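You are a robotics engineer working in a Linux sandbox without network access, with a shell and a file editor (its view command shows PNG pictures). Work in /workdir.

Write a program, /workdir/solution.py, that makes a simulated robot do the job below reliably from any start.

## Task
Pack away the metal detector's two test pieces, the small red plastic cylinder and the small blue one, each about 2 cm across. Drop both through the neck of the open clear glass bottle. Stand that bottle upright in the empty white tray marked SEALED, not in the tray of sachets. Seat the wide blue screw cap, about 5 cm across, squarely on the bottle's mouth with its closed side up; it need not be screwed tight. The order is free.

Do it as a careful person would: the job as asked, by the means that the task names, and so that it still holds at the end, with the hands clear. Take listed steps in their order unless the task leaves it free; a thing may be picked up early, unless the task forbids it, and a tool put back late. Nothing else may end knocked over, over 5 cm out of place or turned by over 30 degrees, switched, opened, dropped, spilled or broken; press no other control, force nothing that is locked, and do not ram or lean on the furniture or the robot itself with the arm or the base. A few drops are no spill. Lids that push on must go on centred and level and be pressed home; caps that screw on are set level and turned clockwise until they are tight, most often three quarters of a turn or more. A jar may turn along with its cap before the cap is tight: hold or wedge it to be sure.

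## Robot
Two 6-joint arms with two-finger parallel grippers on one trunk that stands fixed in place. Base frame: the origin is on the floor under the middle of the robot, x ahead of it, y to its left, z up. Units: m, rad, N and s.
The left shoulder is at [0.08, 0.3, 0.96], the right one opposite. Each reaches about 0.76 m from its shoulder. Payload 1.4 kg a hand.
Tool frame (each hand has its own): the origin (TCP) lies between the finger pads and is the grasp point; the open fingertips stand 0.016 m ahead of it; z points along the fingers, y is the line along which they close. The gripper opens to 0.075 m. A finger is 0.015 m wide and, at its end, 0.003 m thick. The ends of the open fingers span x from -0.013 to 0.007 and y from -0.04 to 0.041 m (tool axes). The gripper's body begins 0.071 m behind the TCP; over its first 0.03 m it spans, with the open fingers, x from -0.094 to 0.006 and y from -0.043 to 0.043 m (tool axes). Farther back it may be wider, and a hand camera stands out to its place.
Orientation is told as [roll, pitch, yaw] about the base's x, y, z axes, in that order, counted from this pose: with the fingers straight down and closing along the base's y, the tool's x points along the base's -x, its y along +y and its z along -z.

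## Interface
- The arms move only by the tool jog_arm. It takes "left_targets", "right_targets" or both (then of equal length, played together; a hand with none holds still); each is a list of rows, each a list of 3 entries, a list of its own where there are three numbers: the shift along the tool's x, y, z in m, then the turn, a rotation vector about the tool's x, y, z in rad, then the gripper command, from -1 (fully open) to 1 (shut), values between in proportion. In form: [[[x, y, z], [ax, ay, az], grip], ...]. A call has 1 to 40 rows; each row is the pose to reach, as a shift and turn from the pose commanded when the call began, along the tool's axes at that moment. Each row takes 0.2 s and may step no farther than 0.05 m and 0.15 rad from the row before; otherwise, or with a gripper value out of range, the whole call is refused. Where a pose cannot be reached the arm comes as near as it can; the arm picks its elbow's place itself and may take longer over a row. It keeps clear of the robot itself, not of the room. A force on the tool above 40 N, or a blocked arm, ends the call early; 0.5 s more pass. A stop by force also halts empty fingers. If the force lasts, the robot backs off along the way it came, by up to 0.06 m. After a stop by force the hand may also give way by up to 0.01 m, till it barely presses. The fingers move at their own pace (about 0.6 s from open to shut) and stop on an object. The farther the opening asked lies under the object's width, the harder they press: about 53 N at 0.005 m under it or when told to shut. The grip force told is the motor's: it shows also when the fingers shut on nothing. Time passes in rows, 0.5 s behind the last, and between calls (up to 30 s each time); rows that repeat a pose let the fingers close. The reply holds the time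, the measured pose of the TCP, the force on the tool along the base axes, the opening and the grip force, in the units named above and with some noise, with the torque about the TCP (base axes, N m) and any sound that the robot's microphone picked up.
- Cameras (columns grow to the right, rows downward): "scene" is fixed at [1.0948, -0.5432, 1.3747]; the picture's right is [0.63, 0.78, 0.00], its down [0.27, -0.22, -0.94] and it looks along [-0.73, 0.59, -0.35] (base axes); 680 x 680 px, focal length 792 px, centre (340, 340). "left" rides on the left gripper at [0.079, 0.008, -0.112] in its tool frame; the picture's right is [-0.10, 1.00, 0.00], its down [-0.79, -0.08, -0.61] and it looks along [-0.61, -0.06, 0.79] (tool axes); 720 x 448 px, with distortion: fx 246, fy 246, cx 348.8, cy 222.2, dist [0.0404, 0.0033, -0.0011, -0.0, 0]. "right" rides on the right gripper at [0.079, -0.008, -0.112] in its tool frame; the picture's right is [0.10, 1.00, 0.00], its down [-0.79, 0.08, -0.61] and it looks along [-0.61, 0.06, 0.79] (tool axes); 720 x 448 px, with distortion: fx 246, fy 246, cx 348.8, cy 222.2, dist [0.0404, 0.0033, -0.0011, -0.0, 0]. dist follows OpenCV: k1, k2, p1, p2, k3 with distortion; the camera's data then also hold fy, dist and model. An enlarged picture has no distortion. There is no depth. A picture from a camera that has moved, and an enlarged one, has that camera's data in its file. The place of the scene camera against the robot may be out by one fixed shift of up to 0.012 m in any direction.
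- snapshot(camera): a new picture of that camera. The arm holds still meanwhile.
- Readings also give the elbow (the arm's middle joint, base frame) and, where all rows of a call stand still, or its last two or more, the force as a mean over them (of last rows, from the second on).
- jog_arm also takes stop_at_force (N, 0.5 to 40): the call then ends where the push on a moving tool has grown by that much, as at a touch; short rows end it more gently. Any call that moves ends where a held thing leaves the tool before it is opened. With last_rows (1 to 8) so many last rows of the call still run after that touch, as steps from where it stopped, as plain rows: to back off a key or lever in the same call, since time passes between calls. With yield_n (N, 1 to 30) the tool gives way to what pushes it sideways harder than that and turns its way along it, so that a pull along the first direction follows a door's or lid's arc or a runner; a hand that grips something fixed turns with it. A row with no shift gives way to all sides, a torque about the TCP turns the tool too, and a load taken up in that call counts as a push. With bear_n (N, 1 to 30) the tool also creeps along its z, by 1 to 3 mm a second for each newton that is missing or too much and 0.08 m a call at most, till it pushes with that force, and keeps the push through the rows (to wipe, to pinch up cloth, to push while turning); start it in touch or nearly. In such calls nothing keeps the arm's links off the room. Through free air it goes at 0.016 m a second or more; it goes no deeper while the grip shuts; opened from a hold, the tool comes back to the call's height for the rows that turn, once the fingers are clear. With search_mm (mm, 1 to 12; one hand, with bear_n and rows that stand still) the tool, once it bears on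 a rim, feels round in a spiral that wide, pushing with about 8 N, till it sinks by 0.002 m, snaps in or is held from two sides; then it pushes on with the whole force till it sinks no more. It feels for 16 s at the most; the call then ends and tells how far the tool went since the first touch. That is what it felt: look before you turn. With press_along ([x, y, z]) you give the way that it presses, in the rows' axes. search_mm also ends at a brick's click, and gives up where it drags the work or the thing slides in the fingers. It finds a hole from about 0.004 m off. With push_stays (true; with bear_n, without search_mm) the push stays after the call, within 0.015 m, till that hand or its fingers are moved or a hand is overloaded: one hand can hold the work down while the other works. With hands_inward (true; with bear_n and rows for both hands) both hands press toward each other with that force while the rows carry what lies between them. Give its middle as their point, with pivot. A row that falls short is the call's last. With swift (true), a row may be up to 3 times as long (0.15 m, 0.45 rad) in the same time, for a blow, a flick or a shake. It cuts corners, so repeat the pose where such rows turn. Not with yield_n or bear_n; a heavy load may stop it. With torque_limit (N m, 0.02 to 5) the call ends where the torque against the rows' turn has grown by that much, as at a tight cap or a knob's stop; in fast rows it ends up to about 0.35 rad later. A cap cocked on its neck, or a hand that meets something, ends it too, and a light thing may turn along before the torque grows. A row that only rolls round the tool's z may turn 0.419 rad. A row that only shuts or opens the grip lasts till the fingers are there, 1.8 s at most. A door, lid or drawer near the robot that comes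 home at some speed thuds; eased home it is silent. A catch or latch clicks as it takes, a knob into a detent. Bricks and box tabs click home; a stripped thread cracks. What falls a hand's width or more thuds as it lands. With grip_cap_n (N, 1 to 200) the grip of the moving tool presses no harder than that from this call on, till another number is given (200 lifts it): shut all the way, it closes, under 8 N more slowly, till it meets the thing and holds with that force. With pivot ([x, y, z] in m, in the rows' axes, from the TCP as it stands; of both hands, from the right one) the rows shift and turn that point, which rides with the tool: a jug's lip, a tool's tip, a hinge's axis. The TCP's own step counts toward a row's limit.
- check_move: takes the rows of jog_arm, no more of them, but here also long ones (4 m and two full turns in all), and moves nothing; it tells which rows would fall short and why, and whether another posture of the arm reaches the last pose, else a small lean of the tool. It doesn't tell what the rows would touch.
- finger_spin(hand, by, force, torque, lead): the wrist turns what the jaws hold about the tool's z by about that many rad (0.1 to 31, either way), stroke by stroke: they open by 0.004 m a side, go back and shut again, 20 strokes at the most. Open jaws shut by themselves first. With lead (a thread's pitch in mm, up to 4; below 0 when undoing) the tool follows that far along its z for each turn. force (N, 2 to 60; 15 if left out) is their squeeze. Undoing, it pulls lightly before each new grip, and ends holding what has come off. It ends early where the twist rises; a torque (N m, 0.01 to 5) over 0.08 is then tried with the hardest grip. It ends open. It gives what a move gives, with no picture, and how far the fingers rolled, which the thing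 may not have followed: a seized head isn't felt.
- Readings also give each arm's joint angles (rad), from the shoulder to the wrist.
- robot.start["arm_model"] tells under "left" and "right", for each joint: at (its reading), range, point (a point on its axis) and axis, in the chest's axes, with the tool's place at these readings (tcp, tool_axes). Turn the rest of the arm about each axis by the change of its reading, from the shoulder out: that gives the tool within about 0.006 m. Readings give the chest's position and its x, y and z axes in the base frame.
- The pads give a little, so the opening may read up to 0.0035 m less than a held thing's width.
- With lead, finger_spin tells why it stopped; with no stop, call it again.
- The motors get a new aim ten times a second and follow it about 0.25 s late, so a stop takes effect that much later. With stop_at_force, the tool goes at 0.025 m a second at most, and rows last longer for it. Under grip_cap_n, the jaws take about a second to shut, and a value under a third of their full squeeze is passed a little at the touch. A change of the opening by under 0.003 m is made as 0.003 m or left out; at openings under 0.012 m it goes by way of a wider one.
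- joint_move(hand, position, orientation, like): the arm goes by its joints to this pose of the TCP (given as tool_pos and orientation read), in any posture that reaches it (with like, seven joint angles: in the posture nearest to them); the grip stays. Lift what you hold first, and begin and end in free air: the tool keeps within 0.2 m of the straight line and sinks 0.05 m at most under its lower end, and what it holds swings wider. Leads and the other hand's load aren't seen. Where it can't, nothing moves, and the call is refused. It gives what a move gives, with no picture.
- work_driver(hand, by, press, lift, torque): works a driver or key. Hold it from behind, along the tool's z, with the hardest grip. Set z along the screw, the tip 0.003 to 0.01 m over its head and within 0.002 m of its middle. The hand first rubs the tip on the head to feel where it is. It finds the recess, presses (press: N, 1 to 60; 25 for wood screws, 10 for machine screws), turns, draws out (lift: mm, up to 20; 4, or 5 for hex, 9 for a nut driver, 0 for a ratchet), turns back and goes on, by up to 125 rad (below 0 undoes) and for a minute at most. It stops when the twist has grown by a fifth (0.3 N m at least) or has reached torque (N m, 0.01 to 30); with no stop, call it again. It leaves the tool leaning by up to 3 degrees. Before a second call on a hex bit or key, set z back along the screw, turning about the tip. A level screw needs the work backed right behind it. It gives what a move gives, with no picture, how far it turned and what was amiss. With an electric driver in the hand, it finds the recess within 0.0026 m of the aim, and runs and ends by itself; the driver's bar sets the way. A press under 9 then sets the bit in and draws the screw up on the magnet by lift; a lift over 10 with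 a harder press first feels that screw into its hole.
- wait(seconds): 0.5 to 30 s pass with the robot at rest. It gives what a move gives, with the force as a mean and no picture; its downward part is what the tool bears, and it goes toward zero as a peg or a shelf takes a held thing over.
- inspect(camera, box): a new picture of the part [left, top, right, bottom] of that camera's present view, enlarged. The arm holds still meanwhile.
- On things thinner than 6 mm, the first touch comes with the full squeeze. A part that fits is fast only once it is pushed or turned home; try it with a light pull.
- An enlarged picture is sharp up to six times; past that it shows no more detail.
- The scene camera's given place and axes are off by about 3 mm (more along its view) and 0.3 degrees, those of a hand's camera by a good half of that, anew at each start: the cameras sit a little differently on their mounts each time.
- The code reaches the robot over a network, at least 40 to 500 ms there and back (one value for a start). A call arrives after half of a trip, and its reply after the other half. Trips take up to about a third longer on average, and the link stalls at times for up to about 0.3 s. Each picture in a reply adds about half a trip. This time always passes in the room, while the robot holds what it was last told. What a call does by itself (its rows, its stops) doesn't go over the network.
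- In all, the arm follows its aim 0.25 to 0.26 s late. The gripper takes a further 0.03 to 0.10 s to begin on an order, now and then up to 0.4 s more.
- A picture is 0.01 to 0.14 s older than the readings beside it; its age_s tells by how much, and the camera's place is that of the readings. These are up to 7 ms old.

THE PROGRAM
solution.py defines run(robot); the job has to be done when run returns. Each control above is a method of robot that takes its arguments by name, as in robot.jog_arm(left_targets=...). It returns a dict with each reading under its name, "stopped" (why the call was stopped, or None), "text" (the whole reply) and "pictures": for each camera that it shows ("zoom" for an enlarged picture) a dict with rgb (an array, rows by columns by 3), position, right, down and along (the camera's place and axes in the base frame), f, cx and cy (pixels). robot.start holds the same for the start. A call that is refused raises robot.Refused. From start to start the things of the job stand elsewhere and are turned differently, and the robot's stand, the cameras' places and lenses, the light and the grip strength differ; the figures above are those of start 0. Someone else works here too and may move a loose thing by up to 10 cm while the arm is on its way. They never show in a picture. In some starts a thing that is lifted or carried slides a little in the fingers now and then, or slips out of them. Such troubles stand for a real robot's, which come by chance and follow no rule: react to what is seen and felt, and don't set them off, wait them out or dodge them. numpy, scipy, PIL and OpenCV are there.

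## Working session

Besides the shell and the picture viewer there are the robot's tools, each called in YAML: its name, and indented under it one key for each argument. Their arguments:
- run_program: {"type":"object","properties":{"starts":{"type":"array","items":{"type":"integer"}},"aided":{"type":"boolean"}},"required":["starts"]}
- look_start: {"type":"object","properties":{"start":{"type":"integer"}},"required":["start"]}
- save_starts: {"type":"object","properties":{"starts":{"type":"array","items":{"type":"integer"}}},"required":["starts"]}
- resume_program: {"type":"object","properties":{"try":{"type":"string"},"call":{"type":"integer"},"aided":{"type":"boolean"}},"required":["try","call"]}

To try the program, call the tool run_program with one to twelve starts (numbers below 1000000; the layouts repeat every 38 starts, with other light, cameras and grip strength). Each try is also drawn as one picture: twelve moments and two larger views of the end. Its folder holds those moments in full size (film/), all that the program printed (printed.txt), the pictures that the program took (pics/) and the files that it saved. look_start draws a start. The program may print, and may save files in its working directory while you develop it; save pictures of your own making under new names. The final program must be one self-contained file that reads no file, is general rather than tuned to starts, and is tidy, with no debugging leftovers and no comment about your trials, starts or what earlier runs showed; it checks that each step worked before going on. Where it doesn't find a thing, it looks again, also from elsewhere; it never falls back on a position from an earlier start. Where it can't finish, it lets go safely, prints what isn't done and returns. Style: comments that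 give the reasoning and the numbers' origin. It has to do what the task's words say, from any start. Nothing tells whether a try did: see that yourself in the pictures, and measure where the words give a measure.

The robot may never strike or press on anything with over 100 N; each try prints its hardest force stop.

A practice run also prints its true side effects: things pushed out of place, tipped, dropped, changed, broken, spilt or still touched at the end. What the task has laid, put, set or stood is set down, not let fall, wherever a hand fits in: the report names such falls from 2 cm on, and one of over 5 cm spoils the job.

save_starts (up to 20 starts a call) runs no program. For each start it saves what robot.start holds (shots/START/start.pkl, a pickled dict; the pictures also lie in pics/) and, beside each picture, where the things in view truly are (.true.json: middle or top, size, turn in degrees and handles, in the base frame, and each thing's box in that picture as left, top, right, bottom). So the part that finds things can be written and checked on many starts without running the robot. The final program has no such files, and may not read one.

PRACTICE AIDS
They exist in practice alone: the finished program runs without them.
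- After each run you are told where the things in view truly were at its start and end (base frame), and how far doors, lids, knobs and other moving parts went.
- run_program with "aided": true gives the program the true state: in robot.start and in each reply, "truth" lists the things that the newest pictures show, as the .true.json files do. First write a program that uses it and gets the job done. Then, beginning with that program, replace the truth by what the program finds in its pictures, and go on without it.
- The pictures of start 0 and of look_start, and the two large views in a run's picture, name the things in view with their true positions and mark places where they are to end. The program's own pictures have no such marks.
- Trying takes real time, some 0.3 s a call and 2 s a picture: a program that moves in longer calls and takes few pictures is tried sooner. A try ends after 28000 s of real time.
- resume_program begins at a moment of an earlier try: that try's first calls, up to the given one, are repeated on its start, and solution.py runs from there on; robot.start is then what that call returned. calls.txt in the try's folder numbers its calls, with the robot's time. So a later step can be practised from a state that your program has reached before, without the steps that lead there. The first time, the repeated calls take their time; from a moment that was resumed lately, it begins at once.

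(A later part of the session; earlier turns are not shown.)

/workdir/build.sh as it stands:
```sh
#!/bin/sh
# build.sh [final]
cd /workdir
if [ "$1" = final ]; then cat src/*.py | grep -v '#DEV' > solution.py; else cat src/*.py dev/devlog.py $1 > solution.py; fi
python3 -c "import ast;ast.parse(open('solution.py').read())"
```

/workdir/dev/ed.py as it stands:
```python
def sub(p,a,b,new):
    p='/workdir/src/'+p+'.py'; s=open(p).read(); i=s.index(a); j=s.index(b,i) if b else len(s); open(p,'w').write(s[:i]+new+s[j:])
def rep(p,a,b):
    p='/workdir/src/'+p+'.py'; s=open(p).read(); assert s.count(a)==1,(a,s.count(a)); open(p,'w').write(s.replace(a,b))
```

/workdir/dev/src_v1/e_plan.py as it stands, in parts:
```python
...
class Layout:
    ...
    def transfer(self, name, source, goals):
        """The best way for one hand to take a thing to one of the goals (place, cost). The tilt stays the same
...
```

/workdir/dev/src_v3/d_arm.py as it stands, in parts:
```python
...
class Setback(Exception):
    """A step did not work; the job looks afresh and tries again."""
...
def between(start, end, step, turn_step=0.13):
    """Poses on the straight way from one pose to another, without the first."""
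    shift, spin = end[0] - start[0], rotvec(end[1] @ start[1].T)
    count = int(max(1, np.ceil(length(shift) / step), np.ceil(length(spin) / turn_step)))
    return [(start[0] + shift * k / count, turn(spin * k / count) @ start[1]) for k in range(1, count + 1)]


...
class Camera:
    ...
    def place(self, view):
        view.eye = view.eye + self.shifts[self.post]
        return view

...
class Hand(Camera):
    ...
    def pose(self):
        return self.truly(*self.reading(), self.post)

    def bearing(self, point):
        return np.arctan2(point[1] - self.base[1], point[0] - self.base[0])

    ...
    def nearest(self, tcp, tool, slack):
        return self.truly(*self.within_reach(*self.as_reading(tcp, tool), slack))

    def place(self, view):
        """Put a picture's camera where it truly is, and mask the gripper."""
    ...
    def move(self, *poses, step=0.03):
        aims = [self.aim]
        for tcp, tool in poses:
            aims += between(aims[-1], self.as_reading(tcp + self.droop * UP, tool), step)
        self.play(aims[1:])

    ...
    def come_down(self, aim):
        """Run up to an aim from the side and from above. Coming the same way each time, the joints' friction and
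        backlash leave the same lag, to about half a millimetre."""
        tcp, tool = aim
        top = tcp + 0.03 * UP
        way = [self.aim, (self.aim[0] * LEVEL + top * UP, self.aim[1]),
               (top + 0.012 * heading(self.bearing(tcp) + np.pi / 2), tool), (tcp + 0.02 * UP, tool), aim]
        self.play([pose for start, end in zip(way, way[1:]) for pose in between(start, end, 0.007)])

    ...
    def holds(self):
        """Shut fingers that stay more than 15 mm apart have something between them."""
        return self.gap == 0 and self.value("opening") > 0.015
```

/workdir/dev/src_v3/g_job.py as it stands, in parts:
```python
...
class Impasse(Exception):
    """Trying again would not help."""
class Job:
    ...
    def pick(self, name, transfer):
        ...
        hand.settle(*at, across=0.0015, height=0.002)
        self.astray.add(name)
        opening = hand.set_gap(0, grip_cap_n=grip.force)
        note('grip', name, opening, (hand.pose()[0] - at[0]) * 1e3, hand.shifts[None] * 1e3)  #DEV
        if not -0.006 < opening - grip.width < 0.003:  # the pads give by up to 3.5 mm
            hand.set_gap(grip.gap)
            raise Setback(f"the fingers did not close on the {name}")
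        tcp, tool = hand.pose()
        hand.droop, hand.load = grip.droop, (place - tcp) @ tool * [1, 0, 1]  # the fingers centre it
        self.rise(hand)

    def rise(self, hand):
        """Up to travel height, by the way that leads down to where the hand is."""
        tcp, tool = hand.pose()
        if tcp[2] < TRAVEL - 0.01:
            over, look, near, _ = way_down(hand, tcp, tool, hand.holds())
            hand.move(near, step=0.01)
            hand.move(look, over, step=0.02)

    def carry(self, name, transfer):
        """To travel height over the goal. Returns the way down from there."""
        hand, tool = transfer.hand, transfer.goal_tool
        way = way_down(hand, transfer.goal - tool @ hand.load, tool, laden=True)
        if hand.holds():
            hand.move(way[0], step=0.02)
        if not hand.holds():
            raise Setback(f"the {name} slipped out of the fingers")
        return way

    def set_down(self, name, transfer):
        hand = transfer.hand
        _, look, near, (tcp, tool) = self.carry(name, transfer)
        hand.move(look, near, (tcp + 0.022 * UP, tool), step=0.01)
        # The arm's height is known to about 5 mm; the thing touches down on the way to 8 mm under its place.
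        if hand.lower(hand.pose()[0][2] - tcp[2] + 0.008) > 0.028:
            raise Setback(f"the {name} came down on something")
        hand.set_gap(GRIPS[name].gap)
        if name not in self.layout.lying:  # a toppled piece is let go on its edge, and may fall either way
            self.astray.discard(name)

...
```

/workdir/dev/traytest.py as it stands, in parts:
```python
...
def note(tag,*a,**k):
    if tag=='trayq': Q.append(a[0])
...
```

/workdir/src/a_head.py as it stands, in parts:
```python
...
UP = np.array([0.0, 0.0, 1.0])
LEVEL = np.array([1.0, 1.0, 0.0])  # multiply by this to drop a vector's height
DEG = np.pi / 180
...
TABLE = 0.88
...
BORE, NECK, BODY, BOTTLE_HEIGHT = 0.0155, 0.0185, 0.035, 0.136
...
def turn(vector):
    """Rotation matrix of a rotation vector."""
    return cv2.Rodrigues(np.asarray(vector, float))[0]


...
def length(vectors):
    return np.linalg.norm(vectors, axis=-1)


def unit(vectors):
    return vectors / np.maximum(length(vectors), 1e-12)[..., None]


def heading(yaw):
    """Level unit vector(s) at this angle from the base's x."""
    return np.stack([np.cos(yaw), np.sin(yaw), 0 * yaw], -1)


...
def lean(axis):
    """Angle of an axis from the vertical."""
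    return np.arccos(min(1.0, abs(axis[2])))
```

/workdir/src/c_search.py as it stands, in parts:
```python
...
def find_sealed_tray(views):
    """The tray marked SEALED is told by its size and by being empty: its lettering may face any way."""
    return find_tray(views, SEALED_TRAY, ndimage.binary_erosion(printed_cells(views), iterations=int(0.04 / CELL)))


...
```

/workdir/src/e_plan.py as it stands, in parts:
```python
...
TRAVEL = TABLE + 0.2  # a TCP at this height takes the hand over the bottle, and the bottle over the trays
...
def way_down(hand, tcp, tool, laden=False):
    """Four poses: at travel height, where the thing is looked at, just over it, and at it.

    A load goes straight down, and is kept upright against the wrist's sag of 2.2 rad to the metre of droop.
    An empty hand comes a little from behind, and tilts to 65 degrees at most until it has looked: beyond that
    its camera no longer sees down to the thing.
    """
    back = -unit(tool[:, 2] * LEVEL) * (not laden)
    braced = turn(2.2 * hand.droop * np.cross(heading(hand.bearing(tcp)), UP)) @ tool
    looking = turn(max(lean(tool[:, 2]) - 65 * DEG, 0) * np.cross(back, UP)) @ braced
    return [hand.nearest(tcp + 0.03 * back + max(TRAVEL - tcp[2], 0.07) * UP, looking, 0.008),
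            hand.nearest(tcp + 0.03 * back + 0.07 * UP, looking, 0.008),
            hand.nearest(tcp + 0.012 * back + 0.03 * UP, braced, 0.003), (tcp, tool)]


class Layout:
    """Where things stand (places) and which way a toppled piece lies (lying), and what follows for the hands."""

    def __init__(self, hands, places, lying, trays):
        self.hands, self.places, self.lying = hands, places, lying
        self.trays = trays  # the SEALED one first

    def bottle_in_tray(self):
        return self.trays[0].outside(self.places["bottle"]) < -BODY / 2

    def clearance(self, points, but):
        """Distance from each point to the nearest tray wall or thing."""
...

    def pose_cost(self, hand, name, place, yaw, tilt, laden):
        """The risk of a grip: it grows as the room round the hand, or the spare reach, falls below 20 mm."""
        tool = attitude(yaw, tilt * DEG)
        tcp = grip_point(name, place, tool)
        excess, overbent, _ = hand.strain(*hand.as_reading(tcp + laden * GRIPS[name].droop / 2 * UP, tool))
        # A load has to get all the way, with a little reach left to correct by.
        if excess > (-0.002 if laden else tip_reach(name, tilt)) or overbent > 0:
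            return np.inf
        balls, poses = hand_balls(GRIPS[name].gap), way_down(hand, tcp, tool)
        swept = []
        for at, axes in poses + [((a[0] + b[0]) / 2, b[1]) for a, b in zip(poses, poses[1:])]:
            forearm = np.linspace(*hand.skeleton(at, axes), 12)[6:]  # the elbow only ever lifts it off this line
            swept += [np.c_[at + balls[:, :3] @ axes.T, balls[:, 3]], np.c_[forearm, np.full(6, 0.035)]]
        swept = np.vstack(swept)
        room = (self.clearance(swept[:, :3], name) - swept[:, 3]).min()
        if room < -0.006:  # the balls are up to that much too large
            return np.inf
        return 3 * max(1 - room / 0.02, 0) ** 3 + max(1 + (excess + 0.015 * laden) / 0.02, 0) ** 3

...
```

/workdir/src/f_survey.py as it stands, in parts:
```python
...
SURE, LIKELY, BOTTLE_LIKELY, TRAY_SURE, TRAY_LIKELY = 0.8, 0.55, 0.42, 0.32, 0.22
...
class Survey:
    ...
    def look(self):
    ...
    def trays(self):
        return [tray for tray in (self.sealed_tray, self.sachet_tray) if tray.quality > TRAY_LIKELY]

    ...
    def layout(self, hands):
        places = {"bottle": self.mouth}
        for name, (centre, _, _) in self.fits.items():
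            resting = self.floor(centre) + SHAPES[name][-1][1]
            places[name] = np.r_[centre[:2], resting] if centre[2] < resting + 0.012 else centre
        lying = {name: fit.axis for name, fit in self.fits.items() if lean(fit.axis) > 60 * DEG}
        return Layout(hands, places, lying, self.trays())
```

run_program:
  starts: [22,93,26,117]
  aided: true

```text
start 22: the program ran to its end; ended at 254 s after 259 calls; force stops 0; side effects: lab bottle tipped; lab bottle/cap lies loose on lab bottle, it isn't pressed or screwed on; picture: runs/038_start22/film.png
truly, at the start (base frame, m): test piece middle [0.581, -0.023, 0.891], turned -174.0 degrees; lab bottle middle [0.664, 0.025, 0.948], turned 63.0 degrees; test piece middle [0.486, 0.043, 0.891], turned 144.0 degrees; tray middle [0.545, -0.259, 0.9], turned -164.0 degrees; cap middle [0.53, 0.162, 0.893], turned 90.0 degrees; powder sachet middle [0.529, 0.296, 0.888], turned 89.0 degrees; powder sachet middle [0.527, 0.367, 0.888], turned 88.0 degrees; powder sachet middle [0.527, 0.367, 0.896], turned 87.0 degrees; powder sachet middle [0.527, 0.434, 0.888], turned 93.0 degrees; powder sachet middle [0.527, 0.434, 0.896], turned 90.0 degrees; tray middle [0.57, 0.4, 0.895], turned -90.0 degrees; powder sachet middle [0.614, 0.296, 0.896], turned 92.0 degrees; powder sachet middle [0.615, 0.365, 0.888], turned 89.0 degrees; powder sachet middle [0.615, 0.365, 0.896], turned 90.0 degrees; powder sachet middle [0.526, 0.503, 0.888], turned 91.0 degrees; powder sachet middle [0.614, 0.434, 0.888], turned 89.0 degrees
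truly, at the end (base frame, m): test piece middle [0.582, -0.041, 0.891], turned -144.0 degrees; lab bottle middle [0.529, 0.015, 0.915], turned 101.0 degrees; test piece middle [0.486, 0.043, 0.891], turned 144.0 degrees; tray middle [0.545, -0.259, 0.9], turned -164.0 degrees; cap middle [0.53, 0.162, 0.893], turned 90.0 degrees; powder sachet middle [0.529, 0.296, 0.888], turned 89.0 degrees; powder sachet middle [0.527, 0.367, 0.896], turned 87.0 degrees; powder sachet middle [0.527, 0.367, 0.888], turned 88.0 degrees; powder sachet middle [0.527, 0.434, 0.896], turned 90.0 degrees; powder sachet middle [0.614, 0.296, 0.896], turned 92.0 degrees; powder sachet middle [0.527, 0.434, 0.888], turned 93.0 degrees; powder sachet middle [0.614, 0.296, 0.888], turned 92.0 degrees; tray middle [0.57, 0.4, 0.895], turned -90.0 degrees; powder sachet middle [0.615, 0.365, 0.896], turned 90.0 degrees; powder sachet middle [0.615, 0.365, 0.888], turned 89.0 degrees; powder sachet middle [0.526, 0.503, 0.888], turned 91.0 degrees
truly, parts that move: metal detector reject flap turns from 0 (shut) to 50 (open) degrees: -0 at the start, -0 to -0 on the way, -0 at the end; metal detector main switch turns from 0 (shut) to 90 (open) degrees: 0 at the start, 0 to 0 on the way, 0 at the end
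Trying again: stopped in row 3 (right hand): the held thing left the tool; the commanded pose is now the measured one.
Trying again: stopped in row 3 (right hand): the held thing left the tool; the commanded pose is now the measured one.
Giving up: cannot find the bottle.
Not done: the red piece is not in the bottle; the blue piece is not in the bottle; the bottle is not in the SEALED tray; the cap is not seated.

start 93: the program ran to its end; ended at 50 s after 43 calls; force stops 0; side effects: lab bottle tipped; lab bottle/cap lies loose on lab bottle, it isn't pressed or screwed on; lab bottle was dropped, not set down; picture: runs/038_start93/film.png
truly, at the start (base frame, m): test piece middle [0.491, 0.02, 0.891], turned -6.0 degrees; lab bottle middle [0.646, 0.137, 0.948], turned -109.0 degrees; test piece middle [0.466, 0.116, 0.891], turned 36.0 degrees; tray middle [0.561, -0.144, 0.9], turned 87.0 degrees; cap middle [0.48, 0.22, 0.893], turned 90.0 degrees; desiccant canister middle [0.529, -0.331, 0.894], turned 80.0 degrees; powder sachet middle [0.479, 0.446, 0.888], turned 89.0 degrees; desiccant dish middle [0.55, -0.35, 0.891], turned 90.0 degrees; desiccant canister middle [0.571, -0.331, 0.894], turned 66.0 degrees; powder sachet middle [0.477, 0.517, 0.888], turned 88.0 degrees; powder sachet middle [0.477, 0.517, 0.896], turned 87.0 degrees; powder sachet middle [0.564, 0.446, 0.888], turned 92.0 degrees; powder sachet middle [0.564, 0.446, 0.896], turned 92.0 degrees; pill bottle middle [0.53, -0.53, 0.929], turned 46.0 degrees; tray middle [0.52, 0.55, 0.895], turned -90.0 degrees; powder sachet middle [0.477, 0.584, 0.888], turned 93.0 degrees
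truly, at the end (base frame, m): test piece middle [0.491, 0.02, 0.891], turned -6.0 degrees; lab bottle middle [0.629, 0.041, 0.915], turned 172.0 degrees; test piece middle [0.466, 0.116, 0.891], turned 36.0 degrees; tray middle [0.561, -0.144, 0.9], turned 87.0 degrees; cap middle [0.48, 0.22, 0.893], turned 90.0 degrees; metal detector reject flap middle [0.937, 0.174, 1.069], turned to -0.0 degrees (shut 0.0, open 50.0); metal detector main switch middle [0.949, -0.028, 1.095], turned to 0.0 degrees (shut 0.0, open 90.0); cup middle [0.932, 0.078, 0.918], turned -90.0 degrees; cup middle [0.932, 0.222, 0.918], turned -90.0 degrees; metal detector reset button middle [0.953, -0.09, 1.07], slid to -0.0 (shut 0.0, open 0.003); powder sachet middle [0.564, 0.446, 0.896], turned 92.0 degrees; powder sachet middle [0.479, 0.446, 0.888], turned 89.0 degrees; status sign middle [0.7, -0.23, 0.917], turned 90.0 degrees; powder sachet middle [0.565, 0.515, 0.896], turned 90.0 degrees; powder sachet middle [0.565, 0.515, 0.888], turned 89.0 degrees; top-up jug middle [0.87, -0.22, 0.945], turned 180.0 degrees
truly, parts that move: metal detector reject flap turns from 0 (shut) to 50 (open) degrees: -0 at the start, -0 to -0 on the way, -0 at the end; metal detector main switch turns from 0 (shut) to 90 (open) degrees: 0 at the start, 0 to 0 on the way, 0 at the end; metal detector reset button slides from 0 (shut) to 3 (open) mm: -0 at the start, -0 to -0 on the way, -0 at the end
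[([0.642, 0.141, 1.029], 1)] [-0.1 -0.5] [([0.629, 0.041, 0.915], 90)]
Giving up: test.
Not done: the red piece is not in the bottle; the blue piece is not in the bottle; the bottle is not in the SEALED tray; the cap is not seated.

start 26: the program ran to its end; ended at 62 s after 41 calls; force stops 0; side effects: lab bottle tipped; lab bottle/cap lies loose on lab bottle, it isn't pressed or screwed on; lab bottle was dropped, not set down; picture: runs/038_start26/film.png
truly, at the start (base frame, m): test piece middle [0.608, 0.014, 0.891], turned 26.0 degrees; lab bottle middle [0.638, 0.163, 0.948], turned -130.0 degrees; test piece middle [0.495, 0.022, 0.891], turned -140.0 degrees; tray middle [0.57, -0.215, 0.9], turned -170.0 degrees; cap middle [0.53, 0.2, 0.893], turned 90.0 degrees; powder sachet middle [0.529, 0.296, 0.888], turned 89.0 degrees; powder sachet middle [0.527, 0.434, 0.896], turned 90.0 degrees; tray middle [0.57, 0.4, 0.895], turned -90.0 degrees; powder sachet middle [0.614, 0.296, 0.896], turned 92.0 degrees; powder sachet middle [0.526, 0.503, 0.888], turned 91.0 degrees; powder sachet middle [0.614, 0.434, 0.888], turned 89.0 degrees; powder sachet middle [0.614, 0.434, 0.896], turned 89.0 degrees; desiccant canister middle [0.579, -0.481, 0.894], turned 80.0 degrees; desiccant dish middle [0.6, -0.5, 0.891], turned 90.0 degrees; desiccant canister middle [0.578, -0.522, 0.894], turned -72.0 degrees; desiccant canister middle [0.621, -0.481, 0.894], turned 66.0 degrees
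truly, at the end (base frame, m): test piece middle [0.608, 0.014, 0.891], turned 26.0 degrees; lab bottle middle [0.531, 0.055, 0.915], turned 98.0 degrees; test piece middle [0.494, 0.019, 0.891], turned -139.0 degrees; tray middle [0.57, -0.215, 0.9], turned -170.0 degrees; cap middle [0.504, 0.225, 0.893], turned 62.0 degrees; powder sachet middle [0.614, 0.296, 0.896], turned 92.0 degrees; powder sachet middle [0.529, 0.296, 0.888], turned 89.0 degrees; powder sachet middle [0.615, 0.365, 0.896], turned 90.0 degrees; powder sachet middle [0.615, 0.365, 0.888], turned 89.0 degrees; powder sachet middle [0.527, 0.367, 0.896], turned 87.0 degrees; powder sachet middle [0.527, 0.367, 0.888], turned 88.0 degrees; tray middle [0.57, 0.4, 0.895], turned -90.0 degrees; powder sachet middle [0.614, 0.434, 0.896], turned 89.0 degrees; powder sachet middle [0.614, 0.434, 0.888], turned 89.0 degrees; powder sachet middle [0.527, 0.434, 0.896], turned 90.0 degrees; tag printer print key middle [0.899, 0.392, 0.987], slid to -0.0 (shut 0.0, open 0.003)
truly, parts that move: tag printer print key slides from 0 (shut) to 3 (open) mm: -0 at the start, -0 to -0 on the way, -0 at the end
[([0.637, 0.166, 1.014], 1)] [0.2 0.8] [([0.531, 0.055, 0.915], 90)]
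Giving up: test.
Not done: the red piece is not in the bottle; the blue piece is not in the bottle; the bottle is not in the SEALED tray; the cap is not seated.

start 117: the program ran to its end; ended at 162 s after 138 calls; force stops 0; side effects: lab bottle tipped; lab bottle/cap lies loose on lab bottle, it isn't pressed or screwed on; lab bottle was dropped, not set down; picture: runs/038_start117/film.png
truly, at the start (base frame, m): test piece middle [0.614, -0.015, 0.891], turned 150.0 degrees; lab bottle middle [0.715, 0.084, 0.948], turned 108.0 degrees; test piece middle [0.478, 0.129, 0.891], turned -157.0 degrees; tray middle [0.545, -0.142, 0.9], turned 171.0 degrees; cap middle [0.53, 0.169, 0.893], turned 90.0 degrees; powder sachet middle [0.529, 0.296, 0.888], turned 89.0 degrees; powder sachet middle [0.527, 0.367, 0.896], turned 87.0 degrees; powder sachet middle [0.527, 0.434, 0.896], turned 90.0 degrees; tray middle [0.57, 0.4, 0.895], turned -90.0 degrees; powder sachet middle [0.614, 0.296, 0.896], turned 92.0 degrees; powder sachet middle [0.615, 0.365, 0.896], turned 90.0 degrees; powder sachet middle [0.526, 0.503, 0.888], turned 91.0 degrees; powder sachet middle [0.614, 0.434, 0.888], turned 89.0 degrees; powder sachet middle [0.614, 0.434, 0.896], turned 89.0 degrees; desiccant canister middle [0.579, -0.481, 0.894], turned 80.0 degrees; desiccant dish middle [0.6, -0.5, 0.891], turned 90.0 degrees
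truly, at the end (base frame, m): test piece middle [0.614, -0.015, 0.891], turned 150.0 degrees; lab bottle middle [0.77, 0.133, 0.915], turned 107.0 degrees; test piece middle [0.478, 0.129, 0.891], turned -157.0 degrees; tray middle [0.545, -0.142, 0.9], turned 171.0 degrees; cap middle [0.53, 0.169, 0.893], turned 90.0 degrees; powder sachet middle [0.614, 0.296, 0.896], turned 92.0 degrees; metal detector reject flap middle [0.987, 0.024, 1.069], turned to -0.0 degrees (shut 0.0, open 50.0); powder sachet middle [0.529, 0.296, 0.888], turned 89.0 degrees; powder sachet middle [0.615, 0.365, 0.896], turned 90.0 degrees; powder sachet middle [0.615, 0.365, 0.888], turned 89.0 degrees; cup middle [0.982, 0.072, 0.918], turned -90.0 degrees; powder sachet middle [0.527, 0.367, 0.896], turned 87.0 degrees; powder sachet middle [0.527, 0.367, 0.888], turned 88.0 degrees; tray middle [0.57, 0.4, 0.895], turned -90.0 degrees; powder sachet middle [0.614, 0.434, 0.896], turned 89.0 degrees; powder sachet middle [0.614, 0.434, 0.888], turned 89.0 degrees
truly, parts that move: metal detector reject flap turns from 0 (shut) to 50 (open) degrees: -0 at the start, -0 to -0 on the way, -0 at the end; tag printer print key slides from 0 (shut) to 3 (open) mm: -0 at the start, -0 to -0 on the way, -0 at the end
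[([0.692, 0.092, 1.021], 1)] [0.  0.3] [([0.688, 0.096, 0.948], 0)]
Trying again: T.
[([0.679, 0.098, 1.03], 0)] [ 0.4 -1.2] [([0.68, 0.099, 0.948], 0)]
Trying again: T.
[([0.674, 0.102, 1.031], 0)] [ 0.1 -0.9] [([0.677, 0.101, 0.948], 0)]
Trying again: T.
[([0.671, 0.102, 1.036], 1)] [ 0.1 -1.4] [([0.77, 0.133, 0.915], 90)]
Giving up: test.
Not done: the red piece is not in the bottle; the blue piece is not in the bottle; the bottle is not in the SEALED tray; the cap is not seated.
```

```bash
cd /workdir && python3 - <<'E'
import glob,re,numpy as np
rows=[];held=[]
for f in sorted(glob.glob('runs/0[23]*/notes.txt')):
    if f[5:8]<'027': continue
    L=open(f).read().split('\n'); cur=None
    for l in L:
        w=l.split(' ')
        if len(w)<4: continue
        if w[2]=='grip': cur=w[3]; first=True; g=l
        if w[2]=='lower' and cur=='bottle': rows.append((float(w[-1]),f[5:18])); cur=None
        if w[2]=='both' and first:
            first=False; v=eval(w[-1]); held.append((round(float(np.hypot(v[0],v[2])),1),v,w[3],f[5:18]))
print('bottle: depth left at touch-down (8 = nominal)',sorted(round(r[0]) for r in rows)); print(sorted(rows)[-6:])
held.sort(); print(len(held)); [print(h) for h in held[-9:]]
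E
```

```text
bottle: depth left at touch-down (8 = nominal) [3, 3, 3, 5, 6, 6, 6, 6, 6, 6, 6, 6, 6, 6, 7, 7, 7, 8, 8, 9, 9, 9, 10, 10, 10, 11, 11, 11, 11, 11, 12, 12, 13, 13, 13, 13, 14, 14, 14, 14, 15, 16, 19]
[(13.899, '031_start82/n'), (13.923, '031_start78/n'), (14.496, '031_start81/n'), (15.497, '031_start83/n'), (15.605, '030_start49/n'), (18.505, '032_start89/n')]
110
(12.0, [10.3, 0.9, 6.2], 'blue', '030_start51/n')
(12.3, [12.0, 0.9, 2.7], 'red', '032_start92/n')
(12.4, [10.4, -0.1, 6.7], 'red', '031_start80/n')
(12.4, [10.7, 0.6, 6.2], 'cap', '036_start24/n')
(12.6, [11.2, -0.3, 5.8], 'red', '030_start44/n')
(13.3, [10.1, -0.8, 8.6], 'red', '036_start22/n')
(13.3, [11.1, -0.6, 7.4], 'blue', '032_start91/n')
(13.7, [13.2, -1.8, 3.6], 'blue', '032_start87/n')
(22.2, [-0.1, 46.6, -22.2], 'blue', '031_start85/n')
```

```bash
cd /workdir && python3 - <<'E'
exec(open('dev/ed.py').read())
sub('e_plan','''    A load goes straight down, and is''','''class Layout''','''    A load goes straight down, and is kept upright against the wrist's sag of 2.2 rad to the metre of droop.
    An empty hand comes a little from behind, and tilts to 65 degrees at most until it has looked: beyond that
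    its camera no longer sees down to the thing.
    """
    back = -unit(tool[:, 2] * LEVEL) * (not laden)
    braced = turn(2.2 * hand.droop * np.cross(heading(hand.bearing(tcp)), UP)) @ tool
    looking = turn(max(lean(tool[:, 2]) - 65 * DEG, 0) * np.cross(back, UP)) @ braced
    return [hand.nearest(tcp + 0.03 * back + max(TRAVEL - tcp[2], 0.07) * UP, looking, 0.008),
            hand.nearest(tcp + 0.03 * back + 0.07 * UP, looking, 0.008),
            hand.nearest(tcp + 0.012 * back + (0.02 if laden else 0.03) * UP, braced, 0.003), (tcp, tool)]


''')
rep('e_plan','''    def pose_cost(self''','''    def low_way(self, hand, end):
        """Glass is carried just off the table, and raised only over what comes within 25 mm of it."""
        poses = [hand.pose(), *between(hand.pose(), end, 0.01)]
        blocked = self.clearance(np.array([tcp * LEVEL + TABLE * UP for tcp, _ in poses]), "bottle") < BODY + 0.025
        way = []
        for high, stretch in itertools.groupby(range(len(poses) - 1), lambda k: blocked[k:k + 2].any()):
            stretch = list(stretch)
            for k in stretch[0], stretch[0], stretch[-1] + 1:  # repeated, or the lagging arm would cut the corner
                way.append(way_down(hand, *poses[k], laden=True)[0 if high else 2])
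        return way

    def pose_cost(self''')
rep('g_job','''  # the fingers centre it
        self.rise(hand)
''','''  # the fingers centre it
''')
sub('g_job','''        """To travel height over the goal.''','''        if not hand.holds():
            raise Setback(f"the {name} slipped out of the fingers")
        return way''','''        """Take the held thing over its goal. Returns the way down there."""
        hand, tool = transfer.hand, transfer.goal_tool
        way = way_down(hand, transfer.goal - tool @ hand.load, tool, laden=True)
        if name == "bottle":
            hand.move(*self.layout.low_way(hand, way[-1]), step=0.015)
        else:
            self.rise(hand)
            hand.move(way[0], step=0.02)
''')
rep('g_job','''        _, look, near, (tcp, tool) = self.carry(name, transfer)
        hand.move(look, near, (tcp + 0.022 * UP, tool), step=0.01)''','''        *_, near, (tcp, tool) = self.carry(name, transfer)
        hand.move(near, (tcp + 0.018 * UP, tool), step=0.01)''')
E
sed -n '/def set_down/,/def sight_together/p' src/g_job.py
```

```text
    def set_down(self, name, transfer):
        hand = transfer.hand
        *_, near, (tcp, tool) = self.carry(name, transfer)
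        hand.move(near, (tcp + 0.018 * UP, tool), step=0.01)
        # The arm's height is known to about 5 mm; the thing touches down on the way to 8 mm under its place.
        if hand.lower(hand.pose()[0][2] - tcp[2] + 0.008) > 0.028:
            raise Setback(f"the {name} came down on something")
        hand.set_gap(GRIPS[name].gap)
        if name not in self.layout.lying:  # a toppled piece is let go on its edge, and may fall either way
            self.astray.discard(name)

    def stand_in_tray(self, transfer):
        """Before the bottle goes down, the other cameras make sure that the tray is still under it."""
        self.carry("bottle", transfer)
        tray = find_sealed_tray([camera.look() for camera in (*self.hands, self.scene) if camera is not transfer.hand])
        note('tray', tray.centre, self.layout.trays[0].centre)  #DEV
        # Of the 18 mm that were planned between bottle and wall, 10 may be lost to the change of view.
        if tray.quality > TRAY_SURE and tray.outside(transfer.goal) > -TRAY_RIM - BODY - 0.008:
            self.layout.trays[0] = tray
            transfer = self.layout.deliver("bottle", [transfer], self.layout.tray_spots())
            if transfer is NO_WAY:
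                raise Setback("the tray has been moved out of this hand's reach")
        self.set_down("bottle", transfer)

    def sight_together(self, name, hand, mouth, doubt):
```

```bash
cd /workdir && python3 - <<'E'
exec(open('dev/ed.py').read())
rep('g_job','(tcp + 0.018 * UP, tool)','(tcp + 0.02 * UP, tool)')
rep('g_job','''        if name == "bottle":
            hand.move(*self.layout.low_way''','''        if name == "bottle" and hand.pose()[0][2] < TRAVEL - 0.03:  # raised after a setback, it stays up
            hand.move(*self.layout.low_way''')
sub('g_job','''        """Before the bottle goes down, the other''','''            self.layout.trays[0] = tray''','''        """Before the bottle is lifted, the other cameras make sure that the tray is still in its place."""
        tray = find_sealed_tray([camera.look() for camera in (*self.hands, self.scene) if camera is not transfer.hand])
        note('tray', tray.centre, self.layout.trays[0].centre)  #DEV
        # The change of view alone may shift it by 10 mm, of the 18 that are planned between bottle and wall.
        if tray.quality > TRAY_SURE and length(tray.centre - self.layout.trays[0].centre) > 0.01:
''')
E
cat > dev/t_short.py <<'E'

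_ne=Job.next_errand
def ne(self):
    if self.layout.bottle_in_tray(): raise Impasse('test')
    return _ne(self)
Job.next_errand=ne
E
./build.sh dev/t_short.py
```

```text
(no output)
```

run_program:
  starts: [22,93,24,19]
  aided: true

```text
start 22: the program ran to its end; ended at 92 s after 71 calls; force stops 0; side effects: lab bottle/cap lies loose on lab bottle, it isn't pressed or screwed on; picture: runs/039_start22/film.png
truly, at the start (base frame, m): test piece middle [0.581, -0.023, 0.891], turned -174.0 degrees; lab bottle middle [0.664, 0.025, 0.948], turned 63.0 degrees; test piece middle [0.486, 0.043, 0.891], turned 144.0 degrees; tray middle [0.545, -0.259, 0.9], turned -164.0 degrees; cap middle [0.53, 0.162, 0.893], turned 90.0 degrees; powder sachet middle [0.529, 0.296, 0.888], turned 89.0 degrees; powder sachet middle [0.527, 0.367, 0.888], turned 88.0 degrees; powder sachet middle [0.527, 0.367, 0.896], turned 87.0 degrees; powder sachet middle [0.527, 0.434, 0.888], turned 93.0 degrees; powder sachet middle [0.527, 0.434, 0.896], turned 90.0 degrees; tray middle [0.57, 0.4, 0.895], turned -90.0 degrees; powder sachet middle [0.614, 0.296, 0.896], turned 92.0 degrees; powder sachet middle [0.615, 0.365, 0.888], turned 89.0 degrees; powder sachet middle [0.615, 0.365, 0.896], turned 90.0 degrees; powder sachet middle [0.526, 0.503, 0.888], turned 91.0 degrees; powder sachet middle [0.614, 0.434, 0.888], turned 89.0 degrees
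truly, at the end (base frame, m): test piece middle [0.581, -0.023, 0.891], turned -174.0 degrees; lab bottle middle [0.534, -0.26, 0.952], turned 42.0 degrees; test piece middle [0.486, 0.043, 0.891], turned 144.0 degrees; tray middle [0.545, -0.259, 0.9], turned -164.0 degrees; cap middle [0.53, 0.162, 0.893], turned 90.0 degrees
truly, parts that move: metal detector reject flap turns from 0 (shut) to 50 (open) degrees: -0 at the start, -0 to -0 on the way, -0 at the end; metal detector main switch turns from 0 (shut) to 90 (open) degrees: 0 at the start, 0 to 0 on the way, 0 at the end
Giving up: test.
Not done: the red piece is not in the bottle; the blue piece is not in the bottle; the cap is not seated.

start 93: the program ran to its end; ended at 80 s after 79 calls; force stops 0; side effects: lab bottle/cap lies loose on lab bottle, it isn't pressed or screwed on; picture: runs/039_start93/film.png
truly, at the start (base frame, m): test piece middle [0.491, 0.02, 0.891], turned -6.0 degrees; lab bottle middle [0.646, 0.137, 0.948], turned -109.0 degrees; test piece middle [0.466, 0.116, 0.891], turned 36.0 degrees; tray middle [0.561, -0.144, 0.9], turned 87.0 degrees; cap middle [0.48, 0.22, 0.893], turned 90.0 degrees; desiccant canister middle [0.529, -0.331, 0.894], turned 80.0 degrees; powder sachet middle [0.479, 0.446, 0.888], turned 89.0 degrees; desiccant dish middle [0.55, -0.35, 0.891], turned 90.0 degrees; desiccant canister middle [0.571, -0.331, 0.894], turned 66.0 degrees; powder sachet middle [0.477, 0.517, 0.888], turned 88.0 degrees; powder sachet middle [0.477, 0.517, 0.896], turned 87.0 degrees; powder sachet middle [0.564, 0.446, 0.888], turned 92.0 degrees; powder sachet middle [0.564, 0.446, 0.896], turned 92.0 degrees; pill bottle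 middle [0.53, -0.53, 0.929], turned 46.0 degrees; tray middle [0.52, 0.55, 0.895], turned -90.0 degrees; powder sachet middle [0.477, 0.584, 0.888], turned 93.0 degrees
truly, at the end (base frame, m): test piece middle [0.491, 0.02, 0.891], turned -6.0 degrees; lab bottle middle [0.564, -0.118, 0.952], turned -136.0 degrees; test piece middle [0.466, 0.116, 0.891], turned 36.0 degrees; tray middle [0.561, -0.144, 0.9], turned 87.0 degrees; cap middle [0.48, 0.22, 0.893], turned 90.0 degrees
truly, parts that move: metal detector reject flap turns from 0 (shut) to 50 (open) degrees: -0 at the start, -0 to -0 on the way, -0 at the end; metal detector main switch turns from 0 (shut) to 90 (open) degrees: 0 at the start, 0 to 0 on the way, 0 at the end; metal detector reset button slides from 0 (shut) to 3 (open) mm: -0 at the start, -0 to -0 on the way, -0 at the end
Giving up: test.
Not done: the red piece is not in the bottle; the blue piece is not in the bottle; the cap is not seated.

start 24: the program ran to its end; ended at 83 s after 76 calls; force stops 0; side effects: lab bottle/cap lies loose on lab bottle, it isn't pressed or screwed on; picture: runs/039_start24/film.png
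truly, at the start (base frame, m): test piece middle [0.498, -0.05, 0.891], turned -69.0 degrees; lab bottle middle [0.681, -0.056, 0.948], turned -71.0 degrees; test piece middle [0.55, -0.053, 0.891], turned 48.0 degrees; tray middle [0.584, -0.232, 0.9], turned -85.0 degrees; cap middle [0.53, 0.08, 0.893], turned 90.0 degrees; powder sachet middle [0.529, 0.346, 0.888], turned 89.0 degrees; powder sachet middle [0.527, 0.417, 0.888], turned 88.0 degrees; powder sachet middle [0.527, 0.417, 0.896], turned 87.0 degrees; powder sachet middle [0.614, 0.346, 0.896], turned 92.0 degrees; powder sachet middle [0.527, 0.484, 0.888], turned 93.0 degrees; powder sachet middle [0.527, 0.484, 0.896], turned 90.0 degrees; desiccant canister middle [0.579, -0.431, 0.894], turned 80.0 degrees; tray middle [0.57, 0.45, 0.895], turned -90.0 degrees; powder sachet middle [0.615, 0.415, 0.888], turned 89.0 degrees; powder sachet middle [0.615, 0.415, 0.896], turned 90.0 degrees; desiccant canister middle [0.578, -0.472, 0.894], turned -72.0 degrees
truly, at the end (base frame, m): test piece middle [0.498, -0.05, 0.891], turned -69.0 degrees; lab bottle middle [0.577, -0.233, 0.952], turned -88.0 degrees; test piece middle [0.55, -0.053, 0.891], turned 48.0 degrees; tray middle [0.584, -0.232, 0.9], turned -85.0 degrees; cap middle [0.53, 0.08, 0.893], turned 90.0 degrees
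truly, parts that move: metal detector main switch turns from 0 (shut) to 90 (open) degrees: 0 at the start, 0 to 0 on the way, 0 at the end; metal detector reject flap turns from 0 (shut) to 50 (open) degrees: -0 at the start, -0 to -0 on the way, -0 at the end; metal detector reset button slides from 0 (shut) to 3 (open) mm: -0 at the start, -0 to -0 on the way, -0 at the end
Giving up: test.
Not done: the red piece is not in the bottle; the blue piece is not in the bottle; the cap is not seated.

start 19: the program ran to its end; ended at 77 s after 66 calls; force stops 0; side effects: lab bottle/cap lies loose on lab bottle, it isn't pressed or screwed on; picture: runs/039_start19/film.png
truly, at the start (base frame, m): test piece middle [0.738, 0.077, 0.891], turned -84.0 degrees; lab bottle middle [0.749, 0.187, 0.948], turned 153.0 degrees; test piece middle [0.587, 0.214, 0.891], turned -48.0 degrees; tray middle [0.674, -0.087, 0.9], turned -114.0 degrees; cap middle [0.63, 0.267, 0.893], turned 90.0 degrees; powder sachet middle [0.629, 0.396, 0.888], turned 89.0 degrees; powder sachet middle [0.627, 0.467, 0.888], turned 88.0 degrees; powder sachet middle [0.627, 0.467, 0.896], turned 87.0 degrees; desiccant canister middle [0.679, -0.381, 0.894], turned 80.0 degrees; desiccant canister middle [0.678, -0.422, 0.894], turned -72.0 degrees; desiccant dish middle [0.7, -0.4, 0.891], turned 90.0 degrees; powder sachet middle [0.627, 0.534, 0.888], turned 93.0 degrees; powder sachet middle [0.627, 0.534, 0.896], turned 90.0 degrees; powder sachet middle [0.714, 0.396, 0.896], turned 92.0 degrees; desiccant canister middle [0.721, -0.381, 0.894], turned 66.0 degrees; tray middle [0.67, 0.5, 0.895], turned -90.0 degrees
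truly, at the end (base frame, m): test piece middle [0.738, 0.077, 0.891], turned -84.0 degrees; lab bottle middle [0.631, -0.116, 0.952], turned 127.0 degrees; test piece middle [0.587, 0.214, 0.891], turned -48.0 degrees; tray middle [0.674, -0.087, 0.9], turned -114.0 degrees; cap middle [0.63, 0.267, 0.893], turned 90.0 degrees
truly, parts that move: metal detector reject flap turns from 0 (shut) to 50 (open) degrees: -0 at the start, -0 to -0 on the way, -0 at the end; tag printer print key slides from 0 (shut) to 3 (open) mm: -0 at the start, -0 to -0 on the way, -0 at the end
Giving up: test.
Not done: the red piece is not in the bottle; the blue piece is not in the bottle; the cap is not seated.
```

```bash
cd /workdir && ls && ls dev src dev/src_v3 && cat build.sh && for f in a_head b_view c_search d_arm e_plan f_survey g_job; do echo "=== $f"; diff dev/src_v3/$f.py src/$f.py; done
```

```text
build.sh
dev
pics
runs
shots
solution.py
src
start0
dev:
base.py
capstat.py
data.py
devlog.py
draw.py
drift.py
e1.py
e10.py
e11.py
e12.py
e2.py
e3.py
e4.py
e5.py
e6.py
e7.py
e8.py
e9.py
ed.py
fitk.py
lib.py
lietest.py
m0.jpg
m12.jpg
m18.jpg
m6.jpg
margins.py
mc.py
old_arm.py
parse.py
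pathtest.py
plantest.py
sfm.py
show.sh
src_v1
src_v2
src_v3
summ.py
t_drop.py
t_dropb.py
t_fall.py
t_force.py
t_short.py
t_views.py
traytest.py
traytest2.py
v.jpg
v2.jpg
views.pkl

dev/src_v3:
a_head.py
b_view.py
c_search.py
d_arm.py
e_plan.py
f_survey.py
g_job.py

src:
a_head.py
b_view.py
c_search.py
d_arm.py
e_plan.py
f_survey.py
g_job.py
#!/bin/sh
# build.sh [final]
cd /workdir
if [ "$1" = final ]; then cat src/*.py | grep -v '#DEV' > solution.py; else cat src/*.py dev/devlog.py $1 > solution.py; fi
python3 -c "import ast;ast.parse(open('solution.py').read())"
=== a_head
8a9
> import copy
=== b_view
26a27,32
>     def turned(self, rotation):
>         """The same picture of a world that is turned by this rotation."""
>         view = copy.copy(self)
>         view.eye, view.axes = rotation @ self.eye, rotation @ self.axes
>         return view
> 
233c239
< def seek_mouth(view, guess, depth_doubt, side_doubt=1.0):
---
> def seek_mouth(view, guess, depth_doubt, side_doubt, axis=UP):
234a241,242
>     upright = swing(axis, UP)
>     view, guess = view.turned(upright), upright @ guess
260c268
<         fits.append(Fit(mouth, UP, bottle_match(view, sharp, points, tangents) / np.sqrt(shown.prod())))
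---
>         fits.append(Fit(mouth @ upright, axis, bottle_match(view, sharp, points, tangents) / np.sqrt(shown.prod())))
=== c_search
44,46c44,47
< def bottle_candidates(views, count=3):
<     """Places of the mouth at which all the pictures together best show the outline of an upright bottle."""
<     grid, total = table_grid(TABLE + BOTTLE_HEIGHT + TRAY_FLOOR / 2, 0.004), 0
---
> def bottle_candidates(views, height, axes, count=3):
>     """The mouth's places at this height, and the axes, at which all the pictures together best show the bottle."""
>     grid = table_grid(height, 0.004)
>     total = np.zeros((len(axes), *grid.shape[:2]))
49c50
<         places = on_level(view, pixels, grid[0, 0, 2]).reshape(*pixels.shape[:2], 3)
---
>         places = on_level(view, pixels, height).reshape(*pixels.shape[:2], 3)
51,56c52,59
<         score = np.zeros(possible.shape)
<         score[possible] = np.concatenate([bottle_match(view, field, *bottle_edges(view.eye, some, 4, 6))
<                                           for some in np.array_split(places[possible], 30)])
<         score = cv2.resize(ndimage.maximum_filter(score, 3), tuple(view.size), interpolation=cv2.INTER_NEAREST)
<         total = total + view.look_up(score, view.project(grid))
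<     return [grid[index] for index in peaks(ndimage.gaussian_filter(total, 0.7), 15, count)]
---
>         for axis, layer in zip(axes, total):
>             upright = swing(axis, UP)
>             turned, score = view.turned(upright), np.zeros(possible.shape)
>             score[possible] = np.concatenate([bottle_match(turned, field, *bottle_edges(turned.eye, some, 4, 6))
>                                               for some in np.array_split(places[possible] @ upright.T, 30)])
>             score = cv2.resize(ndimage.maximum_filter(score, 3), tuple(view.size), interpolation=cv2.INTER_NEAREST)
>             layer += ndimage.gaussian_filter(view.look_up(score, view.project(grid)), 0.7)
>     return [(grid[index], axes[total.argmax(0)[index]]) for index in peaks(total.max(0), 15, count)]
=== d_arm
=== e_plan
57,58c57,59
<     A load goes straight down. An empty hand comes a little from behind, and tilts to 65 degrees at most until
<     it has looked: beyond that its camera no longer sees down to the thing.
---
>     A load goes straight down, and is kept upright against the wrist's sag of 2.2 rad to the metre of droop.
>     An empty hand comes a little from behind, and tilts to 65 degrees at most until it has looked: beyond that
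>     its camera no longer sees down to the thing.
61c62,63
<     looking = turn(max(lean(tool[:, 2]) - 65 * DEG, 0) * np.cross(back, UP)) @ tool
---
>     braced = turn(2.2 * hand.droop * np.cross(heading(hand.bearing(tcp)), UP)) @ tool
>     looking = turn(max(lean(tool[:, 2]) - 65 * DEG, 0) * np.cross(back, UP)) @ braced
64c66
<             hand.nearest(tcp + 0.012 * back + 0.03 * UP, tool, 0.003), (tcp, tool)]
---
>             hand.nearest(tcp + 0.012 * back + (0.02 if laden else 0.03) * UP, braced, 0.003), (tcp, tool)]
88a91,101
> 
>     def low_way(self, hand, end):
>         """Glass is carried just off the table, and raised only over what comes within 25 mm of it."""
>         poses = [hand.pose(), *between(hand.pose(), end, 0.01)]
>         blocked = self.clearance(np.array([tcp * LEVEL + TABLE * UP for tcp, _ in poses]), "bottle") < BODY + 0.025
>         way = []
>         for high, stretch in itertools.groupby(range(len(poses) - 1), lambda k: blocked[k:k + 2].any()):
>             stretch = list(stretch)
>             for k in stretch[0], stretch[0], stretch[-1] + 1:  # repeated, or the lagging arm would cut the corner
>                 way.append(way_down(hand, *poses[k], laden=True)[0 if high else 2])
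>         return way
=== f_survey
73c73
<     for guess in bottle_candidates([camera.view for camera in cameras]):
---
>     for guess, _ in bottle_candidates([camera.view for camera in cameras], TABLE + BOTTLE_HEIGHT + TRAY_FLOOR / 2, [UP]):
=== g_job
78d77
<         self.rise(hand)
89c88
<         """To travel height over the goal. Returns the way down from there."""
---
>         """Take the held thing over its goal. Returns the way down there."""
92c91,94
<         if hand.holds():
---
>         if name == "bottle" and hand.pose()[0][2] < TRAVEL - 0.03:  # raised after a setback, it stays up
>             hand.move(*self.layout.low_way(hand, way[-1]), step=0.015)
>         else:
>             self.rise(hand)
100,101c102,103
<         _, look, near, (tcp, tool) = self.carry(name, transfer)
<         hand.move(look, near, (tcp + 0.022 * UP, tool), step=0.01)
---
>         *_, near, (tcp, tool) = self.carry(name, transfer)
>         hand.move(near, (tcp + 0.02 * UP, tool), step=0.01)
110,111c112
<         """Before the bottle goes down, the other cameras make sure that the tray is still under it."""
<         self.carry("bottle", transfer)
---
>         """Before the bottle is lifted, the other cameras make sure that the tray is still in its place."""
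114,115c115,116
<         # Of the 18 mm that were planned between bottle and wall, 10 may be lost to the change of view.
<         if tray.quality > TRAY_SURE and tray.outside(transfer.goal) > -TRAY_RIM - BODY - 0.008:
---
>         # The change of view alone may shift it by 10 mm, of the 18 that are planned between bottle and wall.
>         if tray.quality > TRAY_SURE and length(tray.centre - self.layout.trays[0].centre) > 0.01:
```

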